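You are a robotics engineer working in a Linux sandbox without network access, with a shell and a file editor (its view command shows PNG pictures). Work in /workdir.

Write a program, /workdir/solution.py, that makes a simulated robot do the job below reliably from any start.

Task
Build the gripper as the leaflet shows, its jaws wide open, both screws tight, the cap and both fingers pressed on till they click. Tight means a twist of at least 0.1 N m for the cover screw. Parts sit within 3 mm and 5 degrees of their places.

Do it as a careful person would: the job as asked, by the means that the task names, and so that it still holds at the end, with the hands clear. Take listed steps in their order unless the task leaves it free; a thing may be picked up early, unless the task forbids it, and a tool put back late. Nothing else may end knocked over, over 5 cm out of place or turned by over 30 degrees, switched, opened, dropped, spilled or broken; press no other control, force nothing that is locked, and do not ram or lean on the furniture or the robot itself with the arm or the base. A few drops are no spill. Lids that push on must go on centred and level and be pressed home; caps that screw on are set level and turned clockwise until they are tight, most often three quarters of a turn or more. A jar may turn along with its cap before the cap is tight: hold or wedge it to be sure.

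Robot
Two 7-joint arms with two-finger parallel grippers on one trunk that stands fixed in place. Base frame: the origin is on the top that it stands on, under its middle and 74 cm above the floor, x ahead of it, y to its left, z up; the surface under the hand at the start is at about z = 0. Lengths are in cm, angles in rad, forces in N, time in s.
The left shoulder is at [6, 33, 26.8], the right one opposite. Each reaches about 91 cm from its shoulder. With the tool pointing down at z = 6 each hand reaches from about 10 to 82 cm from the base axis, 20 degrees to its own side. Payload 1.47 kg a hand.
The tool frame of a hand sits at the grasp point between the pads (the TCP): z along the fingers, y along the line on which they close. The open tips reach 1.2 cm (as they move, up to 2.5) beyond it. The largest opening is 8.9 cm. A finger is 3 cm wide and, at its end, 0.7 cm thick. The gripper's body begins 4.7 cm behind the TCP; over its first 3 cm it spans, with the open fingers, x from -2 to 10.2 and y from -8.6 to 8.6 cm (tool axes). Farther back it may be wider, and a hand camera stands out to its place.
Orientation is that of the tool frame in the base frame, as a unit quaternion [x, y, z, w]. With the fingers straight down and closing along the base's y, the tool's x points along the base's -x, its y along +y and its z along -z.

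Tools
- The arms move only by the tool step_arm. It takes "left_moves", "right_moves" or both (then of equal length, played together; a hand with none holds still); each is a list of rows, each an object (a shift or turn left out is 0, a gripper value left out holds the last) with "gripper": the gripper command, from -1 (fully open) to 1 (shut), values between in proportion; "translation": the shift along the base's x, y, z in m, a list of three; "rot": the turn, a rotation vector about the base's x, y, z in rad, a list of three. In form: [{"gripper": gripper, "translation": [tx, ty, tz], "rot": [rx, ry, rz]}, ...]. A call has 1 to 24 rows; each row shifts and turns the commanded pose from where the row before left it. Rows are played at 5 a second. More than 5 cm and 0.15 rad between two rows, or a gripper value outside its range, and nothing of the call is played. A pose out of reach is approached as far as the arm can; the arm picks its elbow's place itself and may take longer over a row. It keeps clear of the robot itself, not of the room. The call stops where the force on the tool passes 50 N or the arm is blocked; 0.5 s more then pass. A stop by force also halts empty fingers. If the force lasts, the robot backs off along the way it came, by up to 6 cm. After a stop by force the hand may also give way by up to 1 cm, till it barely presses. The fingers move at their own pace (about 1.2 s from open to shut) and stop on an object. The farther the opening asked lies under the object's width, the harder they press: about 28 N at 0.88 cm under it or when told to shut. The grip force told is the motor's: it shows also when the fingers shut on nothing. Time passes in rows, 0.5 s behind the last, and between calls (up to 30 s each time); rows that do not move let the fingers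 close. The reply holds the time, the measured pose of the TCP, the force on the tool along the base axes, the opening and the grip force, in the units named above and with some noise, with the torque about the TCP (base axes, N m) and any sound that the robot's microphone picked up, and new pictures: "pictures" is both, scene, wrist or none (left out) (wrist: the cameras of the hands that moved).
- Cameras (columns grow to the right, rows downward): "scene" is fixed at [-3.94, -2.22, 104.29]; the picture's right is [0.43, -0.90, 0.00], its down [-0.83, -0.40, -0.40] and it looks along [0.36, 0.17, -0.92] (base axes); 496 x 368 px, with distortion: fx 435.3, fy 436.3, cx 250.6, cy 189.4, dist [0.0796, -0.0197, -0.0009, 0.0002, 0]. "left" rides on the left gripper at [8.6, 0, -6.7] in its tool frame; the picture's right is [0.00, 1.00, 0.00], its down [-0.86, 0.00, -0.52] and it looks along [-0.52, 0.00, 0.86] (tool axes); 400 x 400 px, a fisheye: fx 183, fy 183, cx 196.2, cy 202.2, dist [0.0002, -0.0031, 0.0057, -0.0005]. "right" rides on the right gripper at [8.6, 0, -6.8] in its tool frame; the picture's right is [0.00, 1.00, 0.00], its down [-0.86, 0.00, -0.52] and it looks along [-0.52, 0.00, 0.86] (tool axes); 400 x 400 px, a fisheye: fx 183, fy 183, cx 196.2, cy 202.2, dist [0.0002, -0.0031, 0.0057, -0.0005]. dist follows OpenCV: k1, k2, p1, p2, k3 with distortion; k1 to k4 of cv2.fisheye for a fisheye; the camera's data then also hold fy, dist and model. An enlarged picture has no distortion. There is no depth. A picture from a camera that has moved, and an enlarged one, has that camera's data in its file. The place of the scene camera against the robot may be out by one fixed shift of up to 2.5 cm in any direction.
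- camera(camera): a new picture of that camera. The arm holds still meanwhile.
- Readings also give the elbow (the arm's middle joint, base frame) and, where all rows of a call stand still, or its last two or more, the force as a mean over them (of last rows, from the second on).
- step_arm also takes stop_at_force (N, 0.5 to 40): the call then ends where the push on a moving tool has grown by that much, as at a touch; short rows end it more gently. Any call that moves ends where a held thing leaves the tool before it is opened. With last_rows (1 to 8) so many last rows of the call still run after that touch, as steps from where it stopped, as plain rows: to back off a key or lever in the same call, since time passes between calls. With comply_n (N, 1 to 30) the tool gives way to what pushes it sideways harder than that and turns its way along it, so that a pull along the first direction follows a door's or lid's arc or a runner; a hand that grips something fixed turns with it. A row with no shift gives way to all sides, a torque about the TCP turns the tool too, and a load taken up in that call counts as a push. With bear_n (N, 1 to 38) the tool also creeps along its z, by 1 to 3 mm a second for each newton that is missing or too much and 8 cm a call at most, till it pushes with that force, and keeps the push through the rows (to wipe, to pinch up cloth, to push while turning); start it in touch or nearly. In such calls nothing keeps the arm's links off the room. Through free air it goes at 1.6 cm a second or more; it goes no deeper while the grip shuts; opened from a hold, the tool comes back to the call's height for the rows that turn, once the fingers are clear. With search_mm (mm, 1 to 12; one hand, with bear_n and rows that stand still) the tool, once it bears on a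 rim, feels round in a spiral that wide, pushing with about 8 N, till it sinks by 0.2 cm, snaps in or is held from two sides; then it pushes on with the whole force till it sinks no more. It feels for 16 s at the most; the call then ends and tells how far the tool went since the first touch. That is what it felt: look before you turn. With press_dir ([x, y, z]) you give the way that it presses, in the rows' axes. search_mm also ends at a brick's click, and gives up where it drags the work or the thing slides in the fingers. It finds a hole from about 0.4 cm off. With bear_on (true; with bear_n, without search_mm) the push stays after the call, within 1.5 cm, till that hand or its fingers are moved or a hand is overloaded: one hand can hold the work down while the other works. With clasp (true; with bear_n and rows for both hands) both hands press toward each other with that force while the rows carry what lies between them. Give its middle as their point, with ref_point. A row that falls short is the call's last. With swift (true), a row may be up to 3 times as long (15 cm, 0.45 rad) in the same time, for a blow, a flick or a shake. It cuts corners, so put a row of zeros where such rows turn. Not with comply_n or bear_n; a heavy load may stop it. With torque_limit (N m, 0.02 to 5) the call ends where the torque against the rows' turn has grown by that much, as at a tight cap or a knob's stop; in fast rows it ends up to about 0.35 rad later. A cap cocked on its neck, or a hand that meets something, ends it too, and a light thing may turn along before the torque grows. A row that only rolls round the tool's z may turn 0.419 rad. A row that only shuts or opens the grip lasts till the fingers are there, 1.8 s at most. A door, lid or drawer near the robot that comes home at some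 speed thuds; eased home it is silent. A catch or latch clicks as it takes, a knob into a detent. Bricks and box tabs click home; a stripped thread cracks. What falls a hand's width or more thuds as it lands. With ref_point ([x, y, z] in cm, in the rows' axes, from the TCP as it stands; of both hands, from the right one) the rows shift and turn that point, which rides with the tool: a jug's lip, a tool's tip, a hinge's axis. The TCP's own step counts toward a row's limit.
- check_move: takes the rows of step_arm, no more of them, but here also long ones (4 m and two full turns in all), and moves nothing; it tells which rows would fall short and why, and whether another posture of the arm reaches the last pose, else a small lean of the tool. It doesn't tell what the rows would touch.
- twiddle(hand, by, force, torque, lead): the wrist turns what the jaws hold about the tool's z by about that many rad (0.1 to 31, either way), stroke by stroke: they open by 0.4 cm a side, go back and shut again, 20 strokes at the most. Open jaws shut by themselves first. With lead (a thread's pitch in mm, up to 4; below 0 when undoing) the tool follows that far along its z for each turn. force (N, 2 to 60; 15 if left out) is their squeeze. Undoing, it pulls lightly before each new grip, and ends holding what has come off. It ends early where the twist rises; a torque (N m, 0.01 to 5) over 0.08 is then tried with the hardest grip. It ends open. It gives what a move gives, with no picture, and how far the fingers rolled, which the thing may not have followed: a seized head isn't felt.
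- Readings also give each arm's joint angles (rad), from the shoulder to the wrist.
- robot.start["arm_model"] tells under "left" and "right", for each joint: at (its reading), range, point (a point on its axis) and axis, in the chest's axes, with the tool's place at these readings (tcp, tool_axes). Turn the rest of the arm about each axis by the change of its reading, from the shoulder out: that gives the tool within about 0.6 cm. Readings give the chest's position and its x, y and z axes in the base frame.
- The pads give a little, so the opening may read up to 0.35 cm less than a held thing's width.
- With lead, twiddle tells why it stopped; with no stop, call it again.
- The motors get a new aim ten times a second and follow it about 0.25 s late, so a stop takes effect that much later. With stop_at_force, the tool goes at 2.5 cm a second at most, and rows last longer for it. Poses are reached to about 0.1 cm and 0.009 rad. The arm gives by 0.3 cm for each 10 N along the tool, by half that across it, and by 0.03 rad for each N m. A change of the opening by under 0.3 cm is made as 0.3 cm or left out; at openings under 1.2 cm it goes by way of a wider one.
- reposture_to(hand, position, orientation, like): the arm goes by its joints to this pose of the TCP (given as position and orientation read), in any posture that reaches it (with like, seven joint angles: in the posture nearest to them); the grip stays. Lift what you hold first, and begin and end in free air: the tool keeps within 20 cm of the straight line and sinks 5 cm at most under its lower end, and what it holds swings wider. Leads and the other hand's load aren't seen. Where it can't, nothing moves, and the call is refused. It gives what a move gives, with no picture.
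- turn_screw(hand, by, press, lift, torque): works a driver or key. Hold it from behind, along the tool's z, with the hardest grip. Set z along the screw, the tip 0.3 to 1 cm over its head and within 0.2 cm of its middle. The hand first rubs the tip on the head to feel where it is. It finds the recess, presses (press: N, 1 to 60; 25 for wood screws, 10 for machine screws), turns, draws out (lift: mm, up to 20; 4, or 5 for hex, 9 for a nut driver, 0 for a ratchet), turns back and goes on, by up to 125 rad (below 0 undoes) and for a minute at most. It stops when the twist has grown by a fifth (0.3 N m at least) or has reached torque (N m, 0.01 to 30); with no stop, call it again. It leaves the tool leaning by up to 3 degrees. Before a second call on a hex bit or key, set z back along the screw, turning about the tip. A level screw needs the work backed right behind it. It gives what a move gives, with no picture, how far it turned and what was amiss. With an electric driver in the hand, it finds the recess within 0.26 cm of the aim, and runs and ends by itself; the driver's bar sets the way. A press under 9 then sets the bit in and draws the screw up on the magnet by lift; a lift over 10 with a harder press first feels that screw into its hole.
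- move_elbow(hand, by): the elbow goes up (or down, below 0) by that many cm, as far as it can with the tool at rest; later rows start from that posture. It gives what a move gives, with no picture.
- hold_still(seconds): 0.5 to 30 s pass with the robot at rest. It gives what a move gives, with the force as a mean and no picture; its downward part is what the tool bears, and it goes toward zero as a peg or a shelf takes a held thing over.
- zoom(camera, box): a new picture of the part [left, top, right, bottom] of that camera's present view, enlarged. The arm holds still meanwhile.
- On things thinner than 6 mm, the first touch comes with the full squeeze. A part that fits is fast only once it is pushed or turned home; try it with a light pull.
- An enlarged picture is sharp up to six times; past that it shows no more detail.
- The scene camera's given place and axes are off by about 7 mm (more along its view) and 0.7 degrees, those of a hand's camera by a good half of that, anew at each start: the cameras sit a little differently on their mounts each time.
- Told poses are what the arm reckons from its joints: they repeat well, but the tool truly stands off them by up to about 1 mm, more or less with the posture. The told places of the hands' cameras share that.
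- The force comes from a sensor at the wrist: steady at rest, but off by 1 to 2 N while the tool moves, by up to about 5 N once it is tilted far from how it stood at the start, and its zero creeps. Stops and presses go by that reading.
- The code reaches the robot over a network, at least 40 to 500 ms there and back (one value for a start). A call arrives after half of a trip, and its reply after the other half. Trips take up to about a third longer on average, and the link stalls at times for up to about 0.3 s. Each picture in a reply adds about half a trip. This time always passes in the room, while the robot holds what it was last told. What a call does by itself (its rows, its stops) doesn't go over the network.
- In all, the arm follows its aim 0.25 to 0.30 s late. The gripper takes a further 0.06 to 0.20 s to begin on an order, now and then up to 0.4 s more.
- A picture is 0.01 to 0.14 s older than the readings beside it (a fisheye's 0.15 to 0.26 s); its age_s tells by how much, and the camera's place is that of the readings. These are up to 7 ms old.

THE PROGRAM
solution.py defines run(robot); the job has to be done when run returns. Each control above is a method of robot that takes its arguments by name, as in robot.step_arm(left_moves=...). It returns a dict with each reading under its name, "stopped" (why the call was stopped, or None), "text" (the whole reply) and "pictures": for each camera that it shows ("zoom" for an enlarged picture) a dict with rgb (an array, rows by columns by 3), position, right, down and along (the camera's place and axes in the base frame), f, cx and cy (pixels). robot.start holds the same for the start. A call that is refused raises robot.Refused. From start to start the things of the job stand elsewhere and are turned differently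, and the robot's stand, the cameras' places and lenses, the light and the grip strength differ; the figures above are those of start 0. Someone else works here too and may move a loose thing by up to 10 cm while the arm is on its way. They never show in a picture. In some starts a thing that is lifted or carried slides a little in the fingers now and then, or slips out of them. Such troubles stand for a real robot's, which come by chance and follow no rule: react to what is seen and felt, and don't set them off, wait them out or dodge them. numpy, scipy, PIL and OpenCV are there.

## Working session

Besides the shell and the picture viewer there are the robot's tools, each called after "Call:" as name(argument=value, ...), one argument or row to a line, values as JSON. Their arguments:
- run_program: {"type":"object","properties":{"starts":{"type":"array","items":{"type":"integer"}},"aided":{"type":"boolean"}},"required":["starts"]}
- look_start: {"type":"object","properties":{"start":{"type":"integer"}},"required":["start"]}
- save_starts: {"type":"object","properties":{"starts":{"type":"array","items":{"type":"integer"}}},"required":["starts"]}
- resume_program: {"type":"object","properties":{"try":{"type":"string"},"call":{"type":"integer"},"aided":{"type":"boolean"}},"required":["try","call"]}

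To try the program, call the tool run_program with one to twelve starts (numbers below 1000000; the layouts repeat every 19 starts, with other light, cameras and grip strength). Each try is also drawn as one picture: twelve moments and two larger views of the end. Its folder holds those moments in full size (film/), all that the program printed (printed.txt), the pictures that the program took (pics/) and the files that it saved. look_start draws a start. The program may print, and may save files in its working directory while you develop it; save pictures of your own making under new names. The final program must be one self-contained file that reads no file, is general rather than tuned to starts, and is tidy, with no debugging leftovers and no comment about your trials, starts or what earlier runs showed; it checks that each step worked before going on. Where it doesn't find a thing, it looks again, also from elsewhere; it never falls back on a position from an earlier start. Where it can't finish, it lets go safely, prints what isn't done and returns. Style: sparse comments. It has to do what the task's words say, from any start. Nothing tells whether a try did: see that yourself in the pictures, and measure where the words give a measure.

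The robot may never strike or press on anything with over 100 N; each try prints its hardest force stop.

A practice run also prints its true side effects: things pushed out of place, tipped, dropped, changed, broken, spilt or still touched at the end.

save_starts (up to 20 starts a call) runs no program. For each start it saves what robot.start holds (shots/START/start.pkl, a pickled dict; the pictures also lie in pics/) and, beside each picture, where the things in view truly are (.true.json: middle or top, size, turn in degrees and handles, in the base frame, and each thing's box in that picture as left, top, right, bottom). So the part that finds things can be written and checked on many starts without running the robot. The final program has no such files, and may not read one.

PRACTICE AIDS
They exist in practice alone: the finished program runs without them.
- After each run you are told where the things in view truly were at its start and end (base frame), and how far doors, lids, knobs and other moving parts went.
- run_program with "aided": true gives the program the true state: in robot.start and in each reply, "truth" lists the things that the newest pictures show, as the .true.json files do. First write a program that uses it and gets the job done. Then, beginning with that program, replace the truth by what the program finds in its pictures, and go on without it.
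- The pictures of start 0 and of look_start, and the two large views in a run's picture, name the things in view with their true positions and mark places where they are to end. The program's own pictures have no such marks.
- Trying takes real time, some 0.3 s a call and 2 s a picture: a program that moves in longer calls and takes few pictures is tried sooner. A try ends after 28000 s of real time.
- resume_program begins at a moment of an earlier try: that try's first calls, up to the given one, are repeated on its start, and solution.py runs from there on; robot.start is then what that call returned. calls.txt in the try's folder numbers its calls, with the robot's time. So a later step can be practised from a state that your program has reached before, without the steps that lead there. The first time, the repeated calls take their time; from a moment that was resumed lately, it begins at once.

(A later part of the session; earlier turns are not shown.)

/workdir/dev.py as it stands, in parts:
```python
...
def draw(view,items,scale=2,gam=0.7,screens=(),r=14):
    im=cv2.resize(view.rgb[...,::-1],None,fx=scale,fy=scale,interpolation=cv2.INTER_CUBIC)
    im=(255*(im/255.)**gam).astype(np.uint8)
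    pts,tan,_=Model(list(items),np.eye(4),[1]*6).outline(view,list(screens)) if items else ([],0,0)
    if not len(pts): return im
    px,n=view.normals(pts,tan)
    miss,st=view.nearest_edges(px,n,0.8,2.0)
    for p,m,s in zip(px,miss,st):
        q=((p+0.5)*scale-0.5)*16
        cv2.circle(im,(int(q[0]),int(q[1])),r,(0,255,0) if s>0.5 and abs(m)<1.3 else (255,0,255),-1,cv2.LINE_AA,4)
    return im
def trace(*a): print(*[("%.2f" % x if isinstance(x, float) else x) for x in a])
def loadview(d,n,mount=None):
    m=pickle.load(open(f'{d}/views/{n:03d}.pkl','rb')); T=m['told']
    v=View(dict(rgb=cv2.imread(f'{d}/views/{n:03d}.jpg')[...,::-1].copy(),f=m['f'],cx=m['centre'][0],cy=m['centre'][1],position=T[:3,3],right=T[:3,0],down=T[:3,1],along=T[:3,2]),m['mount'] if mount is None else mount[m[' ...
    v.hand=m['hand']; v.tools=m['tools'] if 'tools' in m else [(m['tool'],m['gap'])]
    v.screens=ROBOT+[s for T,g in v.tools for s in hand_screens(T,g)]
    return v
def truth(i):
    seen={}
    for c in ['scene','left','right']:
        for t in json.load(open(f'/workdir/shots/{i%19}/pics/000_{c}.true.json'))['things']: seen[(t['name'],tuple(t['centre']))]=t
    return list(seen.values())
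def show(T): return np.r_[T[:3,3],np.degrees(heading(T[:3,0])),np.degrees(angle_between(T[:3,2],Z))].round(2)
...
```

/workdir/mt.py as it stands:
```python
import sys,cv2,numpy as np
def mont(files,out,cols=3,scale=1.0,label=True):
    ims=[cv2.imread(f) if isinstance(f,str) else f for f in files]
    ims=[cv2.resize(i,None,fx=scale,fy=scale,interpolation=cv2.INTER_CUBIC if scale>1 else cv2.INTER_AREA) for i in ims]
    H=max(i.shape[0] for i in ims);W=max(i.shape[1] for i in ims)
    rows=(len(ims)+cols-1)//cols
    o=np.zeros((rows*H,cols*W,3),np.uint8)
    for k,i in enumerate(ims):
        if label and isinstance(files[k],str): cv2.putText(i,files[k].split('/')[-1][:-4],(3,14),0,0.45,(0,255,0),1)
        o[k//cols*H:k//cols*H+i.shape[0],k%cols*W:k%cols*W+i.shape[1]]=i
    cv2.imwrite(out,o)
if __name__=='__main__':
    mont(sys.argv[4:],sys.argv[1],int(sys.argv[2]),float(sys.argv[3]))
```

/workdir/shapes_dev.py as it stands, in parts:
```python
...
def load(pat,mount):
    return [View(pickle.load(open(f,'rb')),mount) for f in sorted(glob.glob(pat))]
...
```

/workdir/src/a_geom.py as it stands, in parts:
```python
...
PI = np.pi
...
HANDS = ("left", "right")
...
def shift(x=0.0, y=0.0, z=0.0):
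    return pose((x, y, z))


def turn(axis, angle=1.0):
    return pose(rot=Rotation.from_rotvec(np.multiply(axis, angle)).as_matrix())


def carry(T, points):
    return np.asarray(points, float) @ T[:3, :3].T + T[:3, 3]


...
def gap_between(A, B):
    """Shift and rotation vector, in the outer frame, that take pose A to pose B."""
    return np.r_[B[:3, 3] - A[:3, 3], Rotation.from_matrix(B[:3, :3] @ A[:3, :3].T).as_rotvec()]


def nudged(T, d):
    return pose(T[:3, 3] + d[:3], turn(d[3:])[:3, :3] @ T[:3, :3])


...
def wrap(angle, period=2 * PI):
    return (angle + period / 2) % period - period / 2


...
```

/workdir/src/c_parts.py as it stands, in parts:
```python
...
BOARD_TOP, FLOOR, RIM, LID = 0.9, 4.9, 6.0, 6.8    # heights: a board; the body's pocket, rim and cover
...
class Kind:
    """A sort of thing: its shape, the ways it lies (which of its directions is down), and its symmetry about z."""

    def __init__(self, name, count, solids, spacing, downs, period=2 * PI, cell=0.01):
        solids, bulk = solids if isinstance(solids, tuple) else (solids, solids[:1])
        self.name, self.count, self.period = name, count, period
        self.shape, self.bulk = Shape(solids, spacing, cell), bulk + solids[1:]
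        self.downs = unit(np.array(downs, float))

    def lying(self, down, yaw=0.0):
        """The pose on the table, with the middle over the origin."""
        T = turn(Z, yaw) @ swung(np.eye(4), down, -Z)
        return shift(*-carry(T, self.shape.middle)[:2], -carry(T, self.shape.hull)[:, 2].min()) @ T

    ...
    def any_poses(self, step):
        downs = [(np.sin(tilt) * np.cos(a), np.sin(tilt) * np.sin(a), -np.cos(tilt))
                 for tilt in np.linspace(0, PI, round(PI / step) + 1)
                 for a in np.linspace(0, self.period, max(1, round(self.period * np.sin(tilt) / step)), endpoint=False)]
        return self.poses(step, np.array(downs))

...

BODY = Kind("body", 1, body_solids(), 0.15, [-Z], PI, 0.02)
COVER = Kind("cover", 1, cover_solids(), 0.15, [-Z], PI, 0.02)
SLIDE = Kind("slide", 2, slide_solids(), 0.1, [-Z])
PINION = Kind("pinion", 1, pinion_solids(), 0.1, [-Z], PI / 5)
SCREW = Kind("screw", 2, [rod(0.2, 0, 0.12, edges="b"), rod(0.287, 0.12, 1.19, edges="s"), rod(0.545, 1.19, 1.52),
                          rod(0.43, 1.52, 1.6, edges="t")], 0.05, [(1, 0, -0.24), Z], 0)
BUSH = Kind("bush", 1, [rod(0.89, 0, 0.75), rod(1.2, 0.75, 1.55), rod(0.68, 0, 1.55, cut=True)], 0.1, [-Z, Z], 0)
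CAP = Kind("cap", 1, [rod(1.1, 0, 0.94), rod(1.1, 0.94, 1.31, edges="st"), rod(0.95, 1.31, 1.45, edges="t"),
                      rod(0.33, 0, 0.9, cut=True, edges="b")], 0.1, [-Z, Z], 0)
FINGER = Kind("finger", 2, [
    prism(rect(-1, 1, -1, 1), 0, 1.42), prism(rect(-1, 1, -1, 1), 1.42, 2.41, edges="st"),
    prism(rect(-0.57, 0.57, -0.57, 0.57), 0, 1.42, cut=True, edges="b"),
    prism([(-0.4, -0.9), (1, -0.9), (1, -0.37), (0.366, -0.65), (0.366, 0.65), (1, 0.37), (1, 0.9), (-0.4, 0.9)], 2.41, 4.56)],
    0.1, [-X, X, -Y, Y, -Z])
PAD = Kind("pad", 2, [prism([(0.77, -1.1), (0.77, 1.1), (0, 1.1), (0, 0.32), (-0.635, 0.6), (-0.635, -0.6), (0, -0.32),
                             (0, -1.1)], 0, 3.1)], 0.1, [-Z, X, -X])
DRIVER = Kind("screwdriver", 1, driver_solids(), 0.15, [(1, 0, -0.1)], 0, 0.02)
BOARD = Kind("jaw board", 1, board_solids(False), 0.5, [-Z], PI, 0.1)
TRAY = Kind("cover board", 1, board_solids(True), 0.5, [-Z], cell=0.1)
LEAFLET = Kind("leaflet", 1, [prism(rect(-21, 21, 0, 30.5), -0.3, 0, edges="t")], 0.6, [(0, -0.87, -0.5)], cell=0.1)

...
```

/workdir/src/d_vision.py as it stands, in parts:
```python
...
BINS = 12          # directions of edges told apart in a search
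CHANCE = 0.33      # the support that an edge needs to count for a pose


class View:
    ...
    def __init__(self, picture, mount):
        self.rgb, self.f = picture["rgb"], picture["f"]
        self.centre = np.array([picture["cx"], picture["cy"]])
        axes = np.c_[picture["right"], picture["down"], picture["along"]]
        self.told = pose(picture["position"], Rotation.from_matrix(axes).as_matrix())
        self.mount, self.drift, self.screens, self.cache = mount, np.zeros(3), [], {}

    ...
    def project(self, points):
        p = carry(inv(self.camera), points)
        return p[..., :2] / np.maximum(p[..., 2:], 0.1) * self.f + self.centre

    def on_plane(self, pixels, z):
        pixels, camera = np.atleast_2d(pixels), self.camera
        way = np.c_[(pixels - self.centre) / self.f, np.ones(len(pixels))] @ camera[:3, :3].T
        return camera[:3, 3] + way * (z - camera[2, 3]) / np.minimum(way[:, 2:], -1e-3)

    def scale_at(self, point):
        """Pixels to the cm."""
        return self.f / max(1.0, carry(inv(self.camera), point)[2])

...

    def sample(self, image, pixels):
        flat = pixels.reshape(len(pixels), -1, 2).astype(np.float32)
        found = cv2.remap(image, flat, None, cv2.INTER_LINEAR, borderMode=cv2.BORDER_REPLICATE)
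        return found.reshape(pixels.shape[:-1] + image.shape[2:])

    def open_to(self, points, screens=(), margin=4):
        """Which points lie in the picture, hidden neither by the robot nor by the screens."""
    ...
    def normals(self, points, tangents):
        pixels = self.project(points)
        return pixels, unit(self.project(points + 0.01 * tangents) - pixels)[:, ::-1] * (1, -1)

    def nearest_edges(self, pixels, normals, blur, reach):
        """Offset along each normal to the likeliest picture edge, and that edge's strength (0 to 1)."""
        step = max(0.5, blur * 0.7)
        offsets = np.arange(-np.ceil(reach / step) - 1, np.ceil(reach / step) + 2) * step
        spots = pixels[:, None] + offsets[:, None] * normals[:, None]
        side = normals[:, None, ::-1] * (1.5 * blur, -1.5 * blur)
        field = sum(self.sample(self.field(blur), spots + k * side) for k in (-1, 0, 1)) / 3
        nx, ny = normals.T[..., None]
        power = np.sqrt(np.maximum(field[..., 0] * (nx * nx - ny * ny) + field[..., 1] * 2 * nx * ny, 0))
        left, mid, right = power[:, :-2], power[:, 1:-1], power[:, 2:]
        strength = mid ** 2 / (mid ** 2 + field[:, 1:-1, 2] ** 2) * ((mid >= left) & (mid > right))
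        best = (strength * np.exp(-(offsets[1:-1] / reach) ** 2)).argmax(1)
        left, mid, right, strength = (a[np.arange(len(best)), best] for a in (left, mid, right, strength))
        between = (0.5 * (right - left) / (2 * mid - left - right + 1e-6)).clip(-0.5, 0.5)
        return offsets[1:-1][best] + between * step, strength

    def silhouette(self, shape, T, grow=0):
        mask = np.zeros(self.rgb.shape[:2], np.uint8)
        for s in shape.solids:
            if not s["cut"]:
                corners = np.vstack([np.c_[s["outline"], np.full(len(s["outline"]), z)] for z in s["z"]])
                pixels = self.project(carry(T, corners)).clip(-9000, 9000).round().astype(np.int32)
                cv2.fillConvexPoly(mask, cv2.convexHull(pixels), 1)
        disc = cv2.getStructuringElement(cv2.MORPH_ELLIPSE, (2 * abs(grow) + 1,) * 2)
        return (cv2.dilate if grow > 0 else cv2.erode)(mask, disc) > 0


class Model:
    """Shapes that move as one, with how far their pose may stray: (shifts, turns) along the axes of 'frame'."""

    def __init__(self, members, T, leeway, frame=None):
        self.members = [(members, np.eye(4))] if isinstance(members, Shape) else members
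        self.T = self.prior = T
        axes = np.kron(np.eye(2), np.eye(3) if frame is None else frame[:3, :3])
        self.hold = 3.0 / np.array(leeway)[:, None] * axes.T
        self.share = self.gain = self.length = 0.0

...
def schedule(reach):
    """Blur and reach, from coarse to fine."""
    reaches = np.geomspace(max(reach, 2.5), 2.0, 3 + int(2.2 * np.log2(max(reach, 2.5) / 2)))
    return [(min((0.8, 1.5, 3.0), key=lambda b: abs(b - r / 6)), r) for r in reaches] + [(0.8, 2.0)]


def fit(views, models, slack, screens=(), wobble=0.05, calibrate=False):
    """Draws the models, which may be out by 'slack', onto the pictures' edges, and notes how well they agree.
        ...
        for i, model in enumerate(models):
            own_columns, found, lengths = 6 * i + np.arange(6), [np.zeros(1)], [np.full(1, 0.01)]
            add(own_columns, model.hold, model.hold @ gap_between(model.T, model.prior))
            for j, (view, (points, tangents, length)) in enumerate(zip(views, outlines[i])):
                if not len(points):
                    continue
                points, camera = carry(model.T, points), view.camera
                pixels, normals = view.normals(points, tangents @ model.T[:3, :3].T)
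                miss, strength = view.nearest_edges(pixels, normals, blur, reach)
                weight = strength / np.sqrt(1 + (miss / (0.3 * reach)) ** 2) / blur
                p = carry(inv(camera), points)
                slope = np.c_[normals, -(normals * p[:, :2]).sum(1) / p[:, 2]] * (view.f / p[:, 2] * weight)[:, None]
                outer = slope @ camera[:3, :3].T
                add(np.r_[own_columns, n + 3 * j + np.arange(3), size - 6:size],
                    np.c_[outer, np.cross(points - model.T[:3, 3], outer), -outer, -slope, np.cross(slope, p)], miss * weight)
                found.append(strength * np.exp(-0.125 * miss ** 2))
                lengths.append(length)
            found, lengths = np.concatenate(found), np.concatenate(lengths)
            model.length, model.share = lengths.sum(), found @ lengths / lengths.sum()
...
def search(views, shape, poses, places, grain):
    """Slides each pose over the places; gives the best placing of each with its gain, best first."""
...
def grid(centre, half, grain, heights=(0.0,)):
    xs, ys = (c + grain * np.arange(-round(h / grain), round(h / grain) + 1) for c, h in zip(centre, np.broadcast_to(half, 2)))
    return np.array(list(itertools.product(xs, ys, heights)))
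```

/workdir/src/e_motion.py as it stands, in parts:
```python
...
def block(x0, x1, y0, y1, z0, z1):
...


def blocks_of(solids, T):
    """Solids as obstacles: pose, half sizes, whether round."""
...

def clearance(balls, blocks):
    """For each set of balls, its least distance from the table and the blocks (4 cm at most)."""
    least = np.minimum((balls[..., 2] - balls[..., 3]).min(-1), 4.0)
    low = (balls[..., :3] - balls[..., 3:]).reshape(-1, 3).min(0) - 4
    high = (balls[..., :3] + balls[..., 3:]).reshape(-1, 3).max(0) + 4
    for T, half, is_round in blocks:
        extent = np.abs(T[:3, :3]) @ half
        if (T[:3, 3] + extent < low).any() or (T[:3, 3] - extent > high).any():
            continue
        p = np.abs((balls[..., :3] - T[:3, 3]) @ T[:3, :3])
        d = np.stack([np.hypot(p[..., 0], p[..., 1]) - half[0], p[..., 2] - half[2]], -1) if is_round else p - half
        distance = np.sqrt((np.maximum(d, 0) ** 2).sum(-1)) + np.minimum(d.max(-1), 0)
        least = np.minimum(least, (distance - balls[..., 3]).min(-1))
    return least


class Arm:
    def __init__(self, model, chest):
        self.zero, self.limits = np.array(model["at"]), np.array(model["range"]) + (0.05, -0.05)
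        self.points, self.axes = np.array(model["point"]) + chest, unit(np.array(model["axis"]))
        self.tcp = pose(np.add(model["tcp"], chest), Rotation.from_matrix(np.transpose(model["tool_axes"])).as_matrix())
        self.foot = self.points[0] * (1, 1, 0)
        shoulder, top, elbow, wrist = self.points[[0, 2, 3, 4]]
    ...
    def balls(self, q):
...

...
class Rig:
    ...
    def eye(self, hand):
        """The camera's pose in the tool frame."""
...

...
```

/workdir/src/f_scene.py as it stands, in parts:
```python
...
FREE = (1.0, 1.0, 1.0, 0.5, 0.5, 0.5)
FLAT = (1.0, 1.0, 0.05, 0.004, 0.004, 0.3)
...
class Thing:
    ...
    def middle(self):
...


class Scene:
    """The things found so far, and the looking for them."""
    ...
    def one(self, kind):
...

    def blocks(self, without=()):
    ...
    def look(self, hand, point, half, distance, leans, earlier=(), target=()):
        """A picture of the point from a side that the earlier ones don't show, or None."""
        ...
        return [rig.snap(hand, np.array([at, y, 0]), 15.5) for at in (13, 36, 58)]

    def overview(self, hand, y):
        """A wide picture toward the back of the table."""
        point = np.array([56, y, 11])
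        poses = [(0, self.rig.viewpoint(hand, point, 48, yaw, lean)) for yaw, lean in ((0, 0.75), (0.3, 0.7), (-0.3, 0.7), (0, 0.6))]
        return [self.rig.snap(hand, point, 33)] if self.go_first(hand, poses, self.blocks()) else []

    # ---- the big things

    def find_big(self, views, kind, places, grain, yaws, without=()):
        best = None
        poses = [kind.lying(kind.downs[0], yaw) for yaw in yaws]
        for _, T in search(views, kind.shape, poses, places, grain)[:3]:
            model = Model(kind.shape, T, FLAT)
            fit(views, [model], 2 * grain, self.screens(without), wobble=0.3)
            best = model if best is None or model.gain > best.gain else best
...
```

View /workdir/v/a.png

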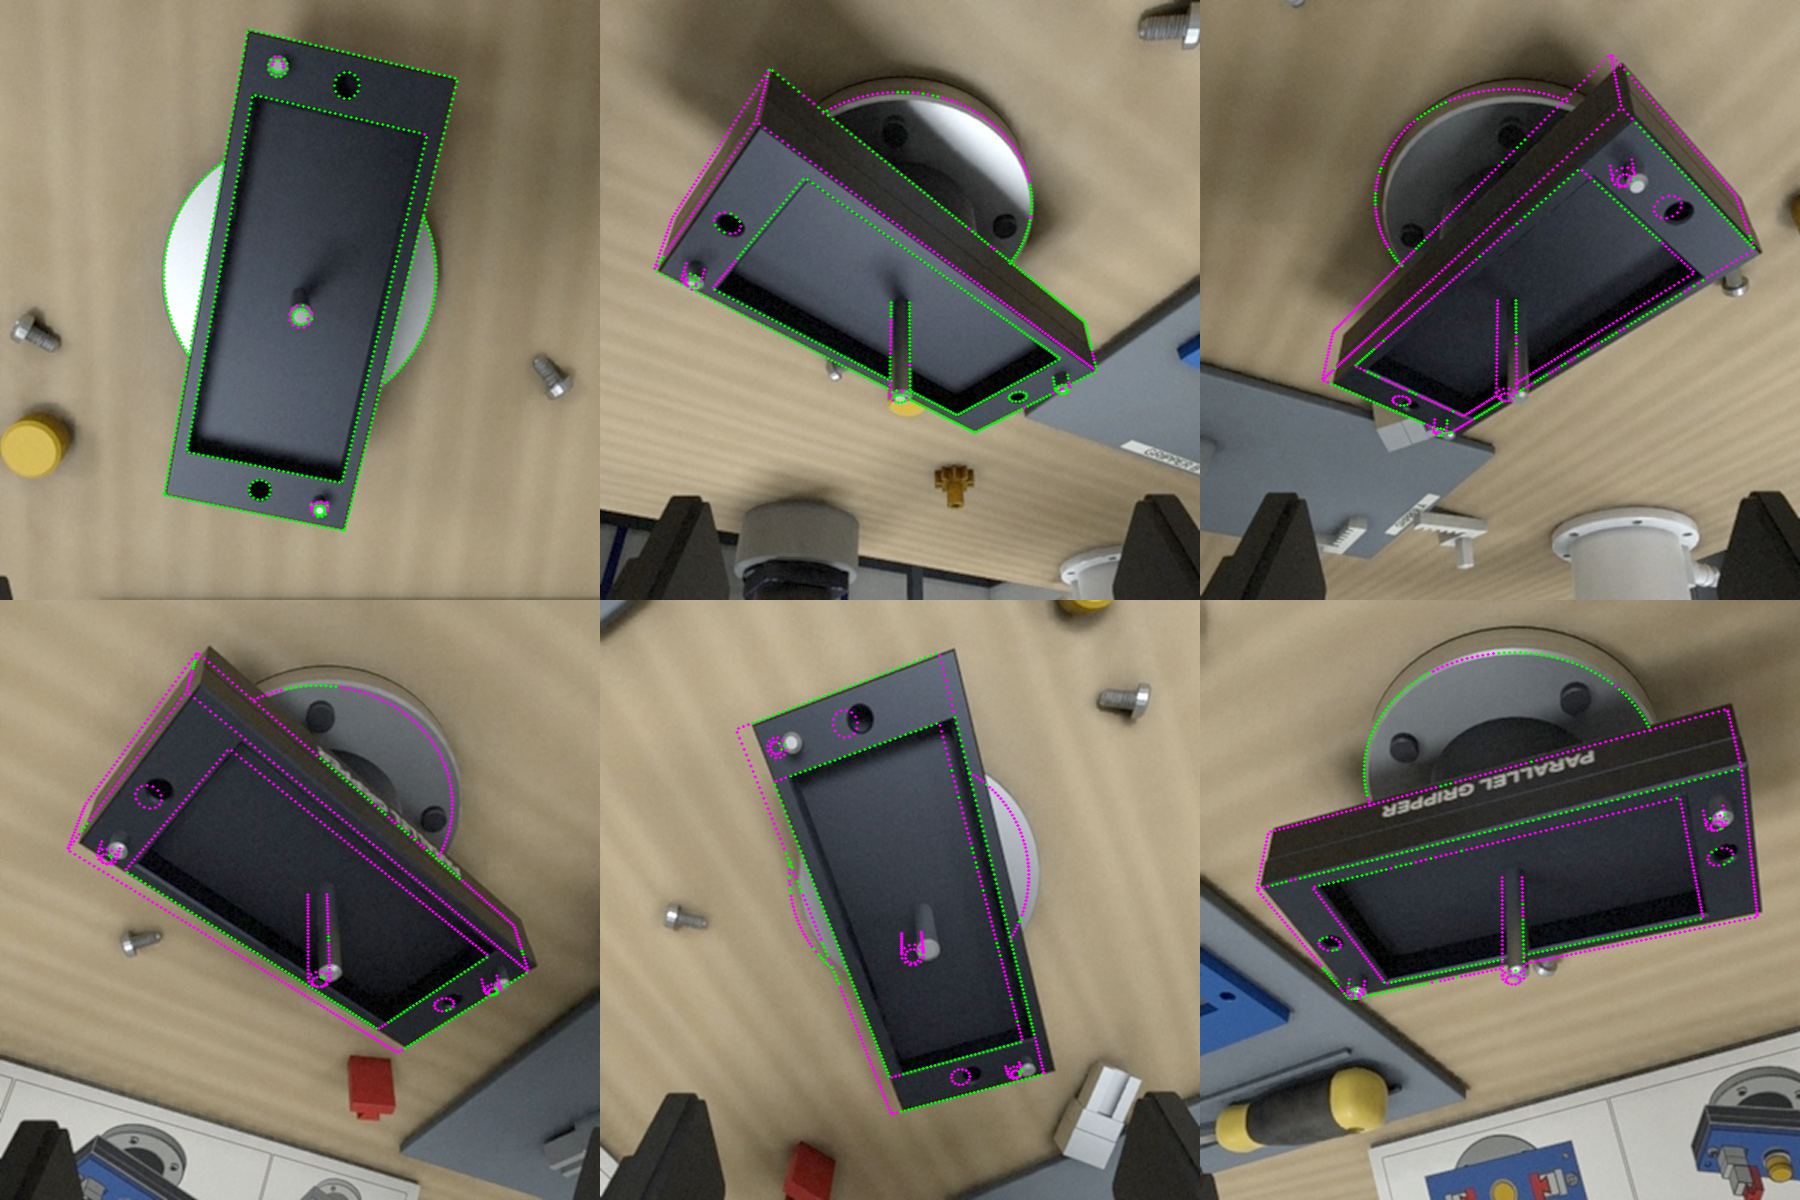

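```bash
cd /workdir && python3 - <<'E'
s=open('src/d_vision.py').read()
a=s.index('    def nearest_edges('); b=s.index('    def silhouette(')
s=s[:a]+'''    def nearest_edges(self, pixels, normals, blur, reach):
        """Offset along each normal to the likeliest picture edge, that edge's strength (0 to 1), and its weight.

        With a wide reach, the points first agree on one shift."""
        step = max(0.5, blur * 0.7)
        count = int(np.ceil(reach * (1.3 if reach > 4 else 1) / step))
        offsets = np.arange(-count - 1, count + 2) * step
        spots = pixels[:, None] + offsets[:, None] * normals[:, None]
        side = normals[:, None, ::-1] * (1.5 * blur, -1.5 * blur)
        field = sum(self.sample(self.field(blur), spots + k * side) for k in (-1, 0, 1)) / 3
        nx, ny = normals.T[..., None]
        power = np.sqrt(np.maximum(field[..., 0] * (nx * nx - ny * ny) + field[..., 1] * 2 * nx * ny, 0))
        left, mid, right, offsets = power[:, :-2], power[:, 1:-1], power[:, 2:], offsets[1:-1]
        strength = mid ** 2 / (mid ** 2 + field[:, 1:-1, 2] ** 2) * ((mid >= left) & (mid > right))
        rows, agreed = np.arange(len(pixels)), np.zeros(len(pixels))
        if reach > 4:
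            soft = strength.copy()
            for k in range(1, count // 3 + 1):
                fade = np.exp(-(4.5 * k / count) ** 2)
                soft[:, k:] = np.maximum(soft[:, k:], fade * strength[:, :-k])
                soft[:, :-k] = np.maximum(soft[:, :-k], fade * strength[:, k:])
            along = reach * SHIFTS @ normals.T
            votes = soft[rows, np.round(along / step).astype(int) + count].sum(1)
            agreed, reach = along[(votes * (1 - 0.1 * (SHIFTS ** 2).sum(1))).argmax()], reach / 2
        best = (strength * np.exp(-((offsets - agreed[:, None]) / reach) ** 2)).argmax(1)
        left, mid, right, strength = (a[rows, best] for a in (left, mid, right, strength))
        miss = offsets[best] + (0.5 * (right - left) / (2 * mid - left - right + 1e-6)).clip(-0.5, 0.5) * step
        return miss, strength, strength / np.sqrt(1 + ((miss - agreed) / (0.35 * reach)) ** 2) / blur

'''+s[b:]
s=s.replace('''                miss, strength = view.nearest_edges(pixels, normals, blur, reach)
                weight = strength / np.sqrt(1 + (miss / (0.3 * reach)) ** 2) / blur
''','''                miss, strength, weight = view.nearest_edges(pixels, normals, blur, reach)
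''')
s=s.replace('''count for a pose
''','''count for a pose
SHIFTS = np.array([s for s in itertools.product(np.linspace(-1, 1, 15), repeat=2) if norm(s) < 1.05])
''')
s=s.replace("key=lambda b: abs(b - r / 6))","key=lambda b: abs(b - r / 10))")
open('src/d_vision.py','w').write(s)
s=open('dev.py').read()
s=s.replace("miss,st=view.nearest","miss,st,_=view.nearest")
open('dev.py','w').write(s)
E
cat > t2.py <<'E'
from dev import *
import time
for d,T in (('runs/012_start0',shift(32.39,8.23,0)@turn(Z,np.radians(78))),('runs/012_start8',shift(37.39,-22.45,0)@turn(Z,np.radians(88.2)))):
  for a in (27,33):
   for trial in range(3):
    M={h:np.eye(4) for h in HANDS}
    V=[loadview(d,n,M) for n in range(a,a+6)]
    m=Model(BODY.shape,nudged(T,np.random.normal(0,1,6)*(0.3,0.3,0,0,0,0.02)),FLAT); t=time.time()
    for slack, wobble in ((1.3, 0.3), (0.4, 0.1), (0.1, 0.05)):
        W=fit(V,[m],slack,wobble=wobble,calibrate=True)
    print(d,a,'%.1fs'%(time.time()-t),gap_between(np.eye(4),V[0].mount)*(1,1,1,57,57,57),show(m.T),'%.2f'%m.share,np.abs([v.drift for v in W]).max().round(3))
E
python3 t2.py
```

```text
runs/012_start0 27 0.5s [-0.428  0.254 -1.024 -0.18  -0.018  0.146] [31.97  8.41 -0.   77.96  0.09] 0.83 0.043
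runs/012_start0 27 0.5s [-0.427  0.254 -1.024 -0.181 -0.019  0.143] [31.97  8.41 -0.   77.96  0.09] 0.83 0.043
runs/012_start0 27 0.4s [-0.428  0.254 -1.024 -0.18  -0.018  0.146] [31.97  8.41 -0.   77.96  0.09] 0.83 0.043
runs/012_start0 33 0.4s [-0.244 -0.223 -0.817 -0.13   0.083  0.08 ] [32.17  8.41 -0.   77.76  0.18] 0.82 0.048
runs/012_start0 33 0.4s [-0.244 -0.223 -0.818 -0.13   0.083  0.08 ] [32.17  8.41 -0.   77.76  0.18] 0.82 0.049
runs/012_start0 33 0.5s [-0.244 -0.223 -0.817 -0.129  0.083  0.08 ] [32.17  8.41 -0.   77.76  0.18] 0.82 0.048
runs/012_start8 27 0.5s [-0.009 -0.015  0.723  0.067 -0.025 -0.254] [ 37.44 -22.42  -0.01  88.67   0.09] 0.53 0.087
runs/012_start8 27 0.5s [ 0.045  0.038  1.006 -0.114  0.014 -0.16 ] [ 37.7  -22.3   -0.03  88.62   0.16] 0.86 0.088
runs/012_start8 27 0.5s [ 0.047  0.053  1.009 -0.073  0.019 -0.206] [ 37.7  -22.3   -0.04  88.67   0.12] 0.86 0.091
runs/012_start8 33 0.5s [-0.072 -0.047  0.341 -0.116  0.112 -0.199] [ 37.44 -22.34   0.    88.51   0.03] 0.84 0.06
runs/012_start8 33 0.5s [-0.072 -0.045  0.341 -0.112  0.112 -0.199] [ 37.44 -22.34   0.    88.51   0.03] 0.84 0.06
runs/012_start8 33 0.5s [-0.072 -0.045  0.341 -0.112  0.112 -0.199] [ 37.44 -22.34   0.    88.51   0.03] 0.84 0.06
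```

```bash
cd /workdir && python3 - <<'E'
s=open('src/c_parts.py').read()
s=s.replace('''    def __init__(self, name, count, solids, spacing, downs, period=2 * PI, cell=0.01):''','''    def __init__(self, name, count, colour, solids, spacing, downs, period=2 * PI, cell=0.01):''')
s=s.replace("self.name, self.count, self.period = name, count, period","self.name, self.count, self.colour, self.period = name, count, colour, period")
for n,c in (('"body", 1','DARK'),('"cover", 1','BLUE'),('"slide", 2','PALE'),('"pinion", 1','YELLOW'),('"screw", 2','GREY'),('"bush", 1','DARK'),('"cap", 1','YELLOW'),('"finger", 2','PALE'),('"pad", 2','RED'),('"screwdriver", 1','ANY'),('"jaw board", 1','GREY'),('"cover board", 1','GREY'),('"leaflet", 1','ANY')):
    s=s.replace('Kind(%s,'%n,'Kind(%s, %s,'%(n,c))
s=s.replace('''BODY = Kind(''','''# Colours: hue and its spread in degrees, then the ranges of saturation and brightness.
RED, YELLOW, BLUE = (0, 18, 0.45, 1, 25, 255), (44, 18, 0.62, 1, 35, 255), (220, 25, 0.5, 1, 30, 255)
DARK, PALE, GREY = (0, 180, 0, 0.5, 0, 95), (0, 180, 0, 0.33, 55, 255), (0, 180, 0, 0.36, 20, 255)
ANY = (0, 180, 0, 1, 0, 255)

BODY = Kind(''')
open('src/c_parts.py','w').write(s)
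s=open('src/d_vision.py').read()
s=s.replace('''    def sample(self, image, pixels):''','''    def coloured(self, colour):
        hue, spread, dull, rich, dark, bright = colour
        h, s, v = cv2.split(cv2.cvtColor(cv2.blur(self.rgb, (3, 3)).astype(np.float32), cv2.COLOR_RGB2HSV))
        return (np.abs(wrap(h - hue, 360)) <= spread) & (s >= dull) & (s <= rich) & (v >= dark) & (v <= bright)

    def busy_spots(self):
        """Pixels where edges of several directions crowd, with how much they do."""
        scale = self.scale_at(self.on_plane(self.centre, 0)[0])
        a, b, floor = cv2.split(self.field(0.8))
        power = np.hypot(a, b)
        whole, a, b = (cv2.GaussianBlur(c / (power + 3 * floor ** 2), (0, 0), 0.5 * scale) for c in (power, a, b))
        busy = whole - np.hypot(a, b)
        peaks = (busy >= cv2.dilate(busy, np.ones((int(1.6 * scale) | 1,) * 2))) & (busy > 0.045)
        return np.argwhere(peaks)[:, ::-1].astype(float), busy[peaks]

    def sample(self, image, pixels):''')
open('src/d_vision.py','w').write(s)
E
cat > t3.py <<'E'
from dev import *
out=[]
for d in ('runs/012_start0','runs/012_start8'):
    V=[loadview(d,n) for n in range(1,27) if n not in (1,14)]
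    for v in V:
        px,b=v.busy_spots(); im=v.rgb[...,::-1].copy()
        for p,x in zip(px,b): cv2.circle(im,tuple(p.astype(int)),int(x*60),(0,255,0),1)
        if len(px): out.append(im)
print(len(out))
mont(out[:40],'v/a.png',8,0.6)
E
python3 t3.py
```

```text
48
```

View /workdir/v/a.png

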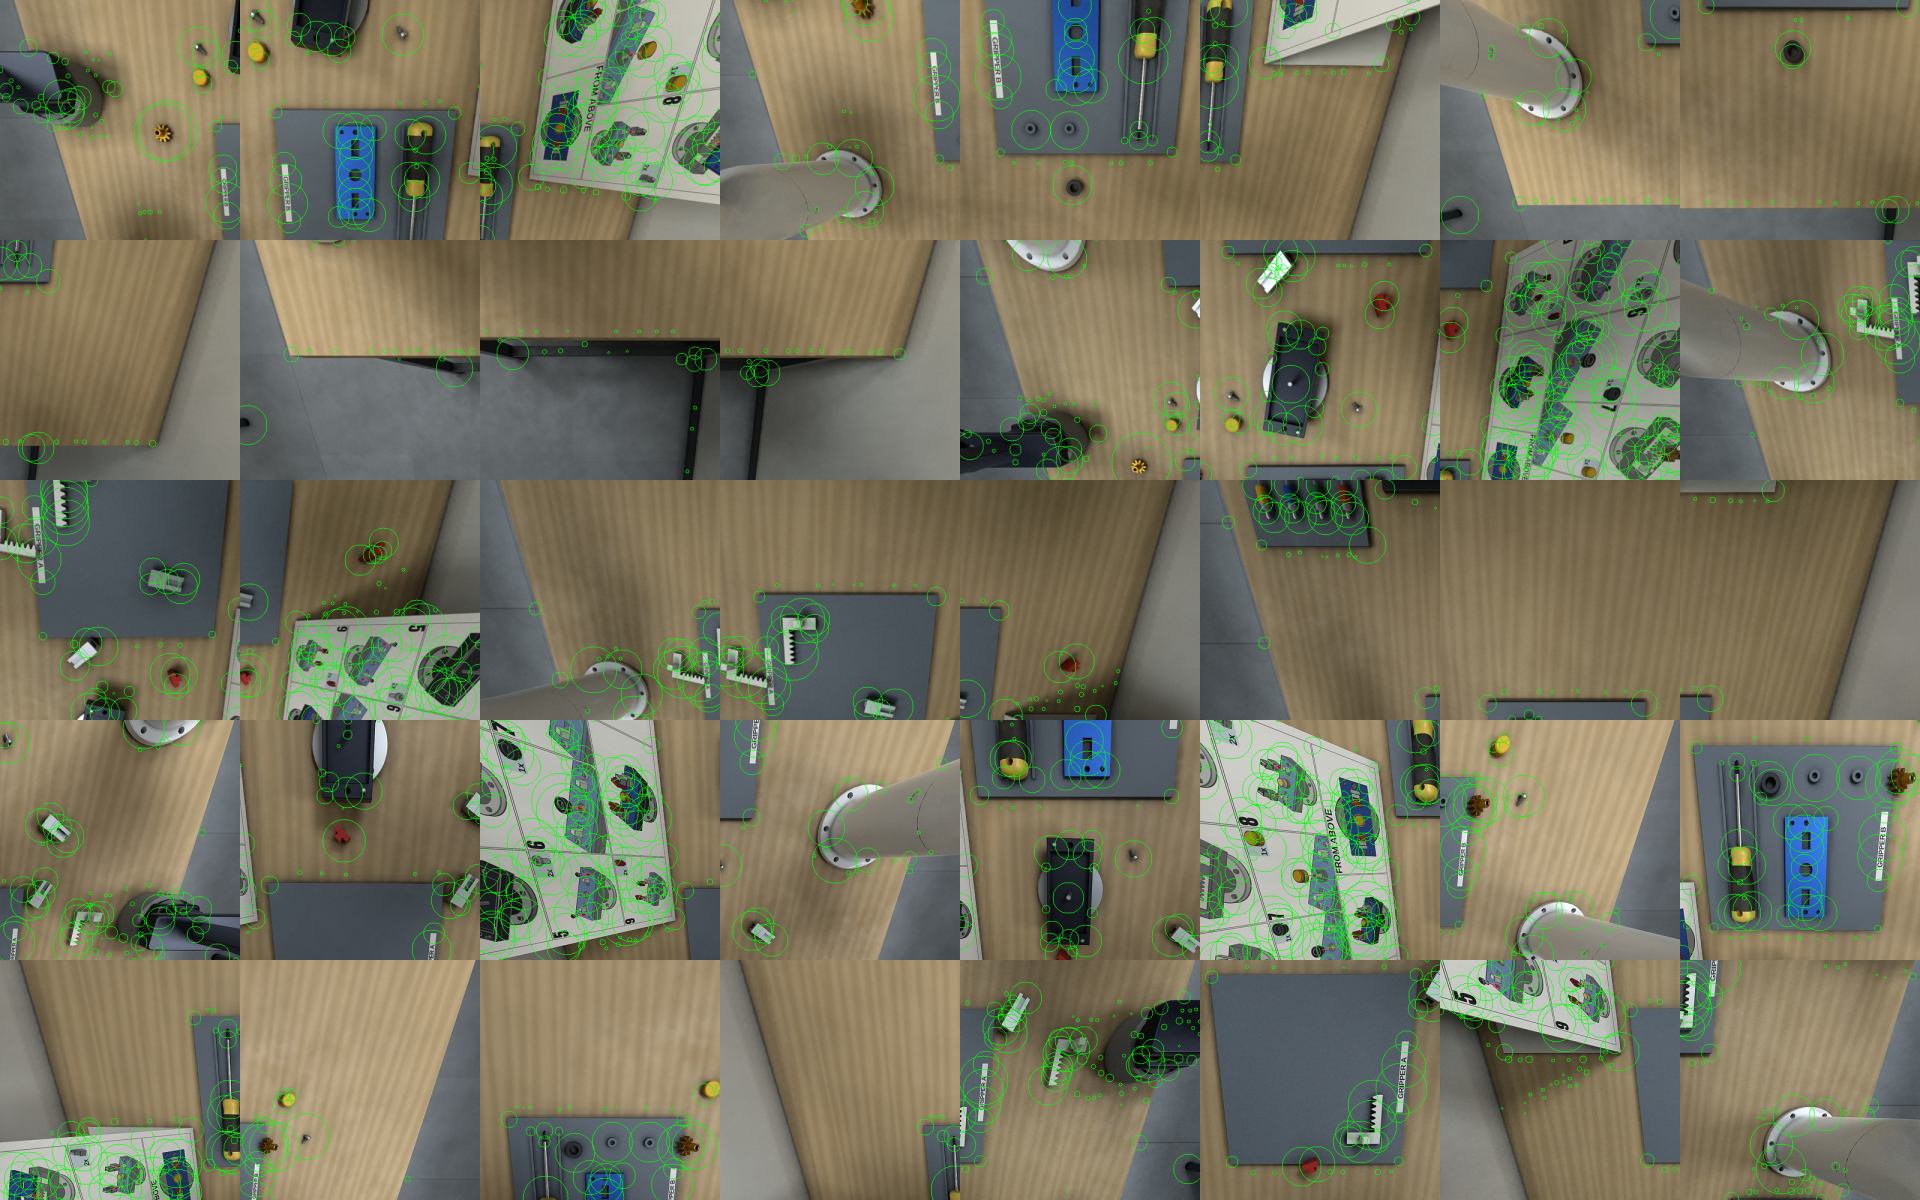

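```bash
cd /workdir && python3 - <<'E'
s=open('src/d_vision.py').read()
s=s.replace("(busy > 0.045)","(busy > 0.2)")
s=s.replace('''        hue, spread, dull, rich, dark, bright = colour
        h, s, v = cv2.split(cv2.cvtColor(cv2.blur(self.rgb, (3, 3)).astype(np.float32), cv2.COLOR_RGB2HSV))
        return (np.abs(wrap(h - hue, 360)) <= spread) & (s >= dull) & (s <= rich) & (v >= dark) & (v <= bright)
''','''        if colour not in self.cache:
            hue, spread, dull, rich, dark, bright = colour
            h, s, v = cv2.split(cv2.cvtColor(cv2.blur(self.rgb, (3, 3)).astype(np.float32), cv2.COLOR_RGB2HSV))
            self.cache[colour] = (np.abs(wrap(h - hue, 360)) <= spread) & (s >= dull) & (s <= rich) & (v >= dark) & (v <= bright)
        return self.cache[colour]
''')
s=s.replace('''        disc = cv2.getStructuringElement(cv2.MORPH_ELLIPSE, (2 * abs(grow) + 1,) * 2)
        return (cv2.dilate if grow > 0 else cv2.erode)(mask, disc) > 0
''','''        return mask > 0
''').replace("def silhouette(self, shape, T, grow=0):","def silhouette(self, shape, T):")
s+='''
def tint(views, kind, T):
    """How much of what the thing would cover has its colour."""
    masks = [(v.silhouette(kind.shape, T), v.coloured(kind.colour)) for v in views]
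    return sum((a & b).sum() for a, b in masks) / max(1, sum(a.sum() for a, _ in masks))

'''
open('src/d_vision.py','w').write(s)
s=open('src/f_scene.py').read()
a=s.index('    # ---- the big things')
s=s[:a]+'''    # ---- finding things in pictures

    def floor_at(self, point, margin=0.0):
        """The height of what a thing would lie on there."""
        for board in self.things:
            if board.kind in (BOARD, TRAY) and (np.abs(carry(inv(board.T), point)[:2]) < board.kind.shape.high[:2] + margin).all():
                return BOARD_TOP
        return 0.0

    def best_fit(self, views, kind, poses, places, grain, leeway, without=(), tries=3, wobble=0.1):
        best, screens = None, self.screens(without)
        for _, T in search(views, kind.shape, poses, places, grain)[:tries]:
            model = Model(kind.shape, T, leeway)
            fit(views, [model], 1.5 * grain, screens, wobble)
            model.tint = tint(views, kind, model.T)
            model.worth = model.gain * min(1, model.tint / 0.5) - 1e3 * (model.tint < 0.15)
            if best is None or model.worth > best.worth:
                best = model
        return best

    def find_big(self, views, kind, places, grain, yaws, leeway=FLAT):
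        """Adds the thing, if the pictures show it at one of the places."""
        height, likely = kind.lying(kind.downs[0]) @ np.r_[kind.shape.middle[:2], 0.7 * kind.shape.high[2], 1], False
        for view in views:
            mask = cv2.blur(view.coloured(kind.colour).astype(np.float32), (25, 25))
            points = places + height[:3]
            likely |= view.open_to(points, margin=0) & (view.sample(mask, view.project(points)[None])[0] > 0.4)
        if likely.any():
            model = self.best_fit(views, kind, [kind.lying(kind.downs[0], a) for a in yaws], places[likely], grain, leeway, wobble=0.3)
            trace("big", kind.name, show(model.T), model.share, model.gain, model.tint)
            if model.share > 0.5 and model.tint > 0.4:
                self.things.append(Thing(kind, model.T))

    def guess(self, views, kind, point, half, without=(), anyhow=False):
        """The likeliest pose of such a thing with its middle near the point."""
        grain = np.clip(kind.shape.radius / 12, 0.1, 0.35) * (1.5 if anyhow else 1)
        floors = sorted({self.floor_at(point, margin) for margin in (-half - 1, half + 1)})
        poses = kind.any_poses(0.35) if anyhow else kind.poses(np.clip(2 * grain / kind.shape.radius, 0.06, 0.3))
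        return self.best_fit(views, kind, poses, grid(point, half, grain, floors), grain, FREE, without, 6 if anyhow else 2)

    def candidates(self, views, kinds, without=()):
        """What may be things of these kinds in the pictures, the likeliest first, none overlapping another."""
        spots, found = [], []
        for view in views:
            pixels, busy = view.busy_spots()
            points = view.on_plane(pixels, 1.2)
            if len(points):
                clear = view.open_to(points, self.screens(without))
                clear &= clearance(np.c_[points, 0 * busy][:, None], self.blocks(without)) > 0
                spots += zip(busy[clear], points[clear])
        done = []
        for _, point in sorted(spots, key=lambda s: -s[0]):
            if any(norm(point - p) < 1.0 for p in done) or any(
                    m.share > 0.7 and clearance(np.r_[point, 0][None, None], blocks_of(k.bulk, m.T))[0] < 0.7 for k, m in found):
                continue
            done.append(point)
            near = sorted((v for v in views if v.open_to(point[None], self.screens(without), 12)[0]),
                          key=lambda v: np.abs(v.project(point) - v.centre).max())[:2]
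            for kind in kinds if near else ():
                (u, v), r = near[0].project(point).astype(int), int(0.9 * near[0].scale_at(point))
                if near[0].coloured(kind.colour)[max(0, v - r):v + r, max(0, u - r):u + r].mean() > 0.08:
                    model = self.guess(near, kind, point, 0.8 * kind.shape.radius, without)
                    model.worth /= len(near)
                    if model.share > 0.42 and model.tint > 0.3:
                        found.append((kind, model))
        kept = []
        for kind, model in sorted(found, key=lambda f: -f[1].worth):
            inner = np.c_[carry(model.T, kind.shape.points[::5]), np.zeros(len(kind.shape.points[::5]))][:, None]
            if all((clearance(inner, blocks_of(k.bulk, m.T)) < min(0.3, inner[:, 0, 2].min() - 0.01) ).mean() < 0.3 for k, m in kept):
                kept.append((kind, model))
        return sorted(kept, key=lambda f: -f[1].share)

    def calibrate(self, hand):
        body, views = self.one(BODY), []
        for distance, lean in ((24, 0.15), (17, 0.85), (17, 0.85), (20, 0.7), (17, 0.3), (24, 0.85)):
            view = self.look(hand, body.middle + 1.5 * Z, 8, distance, (lean, 0.55), views, [body])
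            views += [view] if view else []
        for first in (1.3, 0.9, 1.8):
            model, self.rig.mount[hand][:] = Model(BODY.shape, body.T, FLAT), np.eye(4)
            for slack, wobble in ((first, 0.3), (0.7, 0.2), (0.3, 0.1), (0.1, 0.05)):
                fit(views, [model], slack, wobble=wobble, calibrate=True)
            trace("calibrate", hand, len(views), gap_between(np.eye(4), self.rig.mount[hand]) * (1, 1, 1, 57, 57, 57), show(model.T), model.share)
            if model.share > 0.7:
                body.T = model.T
                return

'''
s=s.replace('''            if all((clearance(inner, blocks_of(k.bulk, m.T)) < min(0.3, inner[:, 0, 2].min() - 0.01) ).mean() < 0.3 for k, m in kept):''','''            if all((distances(inner, blocks_of(k.bulk, m.T)) < 0.3).mean() < 0.3 for k, m in kept):''')
s=s.replace("clearance(np.c_[points, 0 * busy][:, None], self.blocks(without)) > 0","distances(np.c_[points, 0 * busy][:, None], self.blocks(without)) > 0")
s=s.replace("clearance(np.r_[point, 0][None, None], blocks_of(k.bulk, m.T))[0]","distances(np.r_[point, 0][None, None], blocks_of(k.bulk, m.T))[0]")
open('src/f_scene.py','w').write(s)
s=open('src/e_motion.py').read()
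s=s.replace('''def clearance(balls, blocks):
    """For each set of balls, its least distance from the table and the blocks (4 cm at most)."""
    least = np.minimum((balls[..., 2] - balls[..., 3]).min(-1), 4.0)
''','''def distances(balls, blocks):
    """For each set of balls, its least distance from the blocks (4 cm at most)."""
    least = np.full(len(balls), 4.0)
''').replace('''    return least


class Arm''','''    return least


def clearance(balls, blocks):
    """The same, with the table as a further block."""
    return np.minimum((balls[..., 2] - balls[..., 3]).min(-1), distances(balls, blocks))


class Arm''')
open('src/e_motion.py','w').write(s)
E
cat > t3.py <<'E'
from dev import *
import time,sys
SMALL=(SLIDE,PINION,SCREW,BUSH,CAP,FINGER,PAD)
for d in sys.argv[1:]:
    i=int(d.split('start')[1]); t0=time.time()
    M={h:np.eye(4) for h in HANDS}
    A=[loadview(d,n,M) for n in range(1,27)]; wide=[A[0],A[13]]; V=A[1:13]+A[14:]
    sc=Scene(None)
    sc.find_big(wide,LEAFLET,grid((58,0),(16,45),1.2),1.2,np.arange(-3,4)*0.07-PI/2)
    sc.find_big(V,BODY,grid((32,0),(20,45),0.5),0.5,np.arange(32)*PI/32)
    if i%19!=2:
        for h,m in pickle.load(open(d+'/mounts.pkl','rb')).items(): M[h][:]=m
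    sc.find_big(V,TRAY,grid((35,0),(20,60),1),1,np.arange(-6,7)*0.07-PI/2)
    P=grid((35,0),(20,60),1); P=P[norm(P-sc.one(TRAY).T[:3,3],axis=1)>20]
    sc.find_big(V,BOARD,P,1,np.arange(-6,7)*0.07-PI/2)
    sc.find_big(V,COVER,grid((35,0),(25,60),0.5,(0.9,)),0.5,np.arange(32)*PI/32,FREE)
    sc.find_big(V,DRIVER,grid(sc.one(TRAY).middle,16,0.5,(0.9,)),0.5,np.arange(96)*PI/48,FREE)
    t1=time.time()
    C=sc.candidates(V,SMALL)
    print('times %.1f %.1f'%(t1-t0,time.time()-t1))
    L=truth(i)
    for k,m in sorted(C,key=lambda c:c[0].name):
        c=carry(m.T,k.shape.middle); t=min(L,key=lambda t:norm(t['centre']-c))
        ok=norm(t['centre']-c)<1.5 and t['name'].endswith(k.name)
        print('  %-7s'%k.name,c.round(1),show(m.T)[3:].round(),'sh %.2f w %.1f tint %.2f'%(m.share,m.worth,m.tint),'OK %.1f %s %s'%(norm(t['centre']-c),t['yaw'],t['tilt']) if ok else 'FALSE')
E
python3 t3.py runs/012_start0 runs/012_start2 runs/012_start8
```

```text
big leaflet [ 53.2    7.47   0.12 -90.32  60.17] 0.90 139.53 1.00
big body [32.39  8.23 -0.04 77.96  0.08] 0.88 117.52 0.89
big cover board [ 39.2  -16.74   0.04 -88.72   0.09] 0.49 102.05 0.77Traceback (most recent call last):
  File "/workdir/t3.py", line 14, in <module>
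    P=grid((35,0),(20,60),1); P=P[norm(P-sc.one(TRAY).T[:3,3],axis=1)>20]
                                         ^^^^^^^^^^^^^^
AttributeError: 'NoneType' object has no attribute 'T'
```

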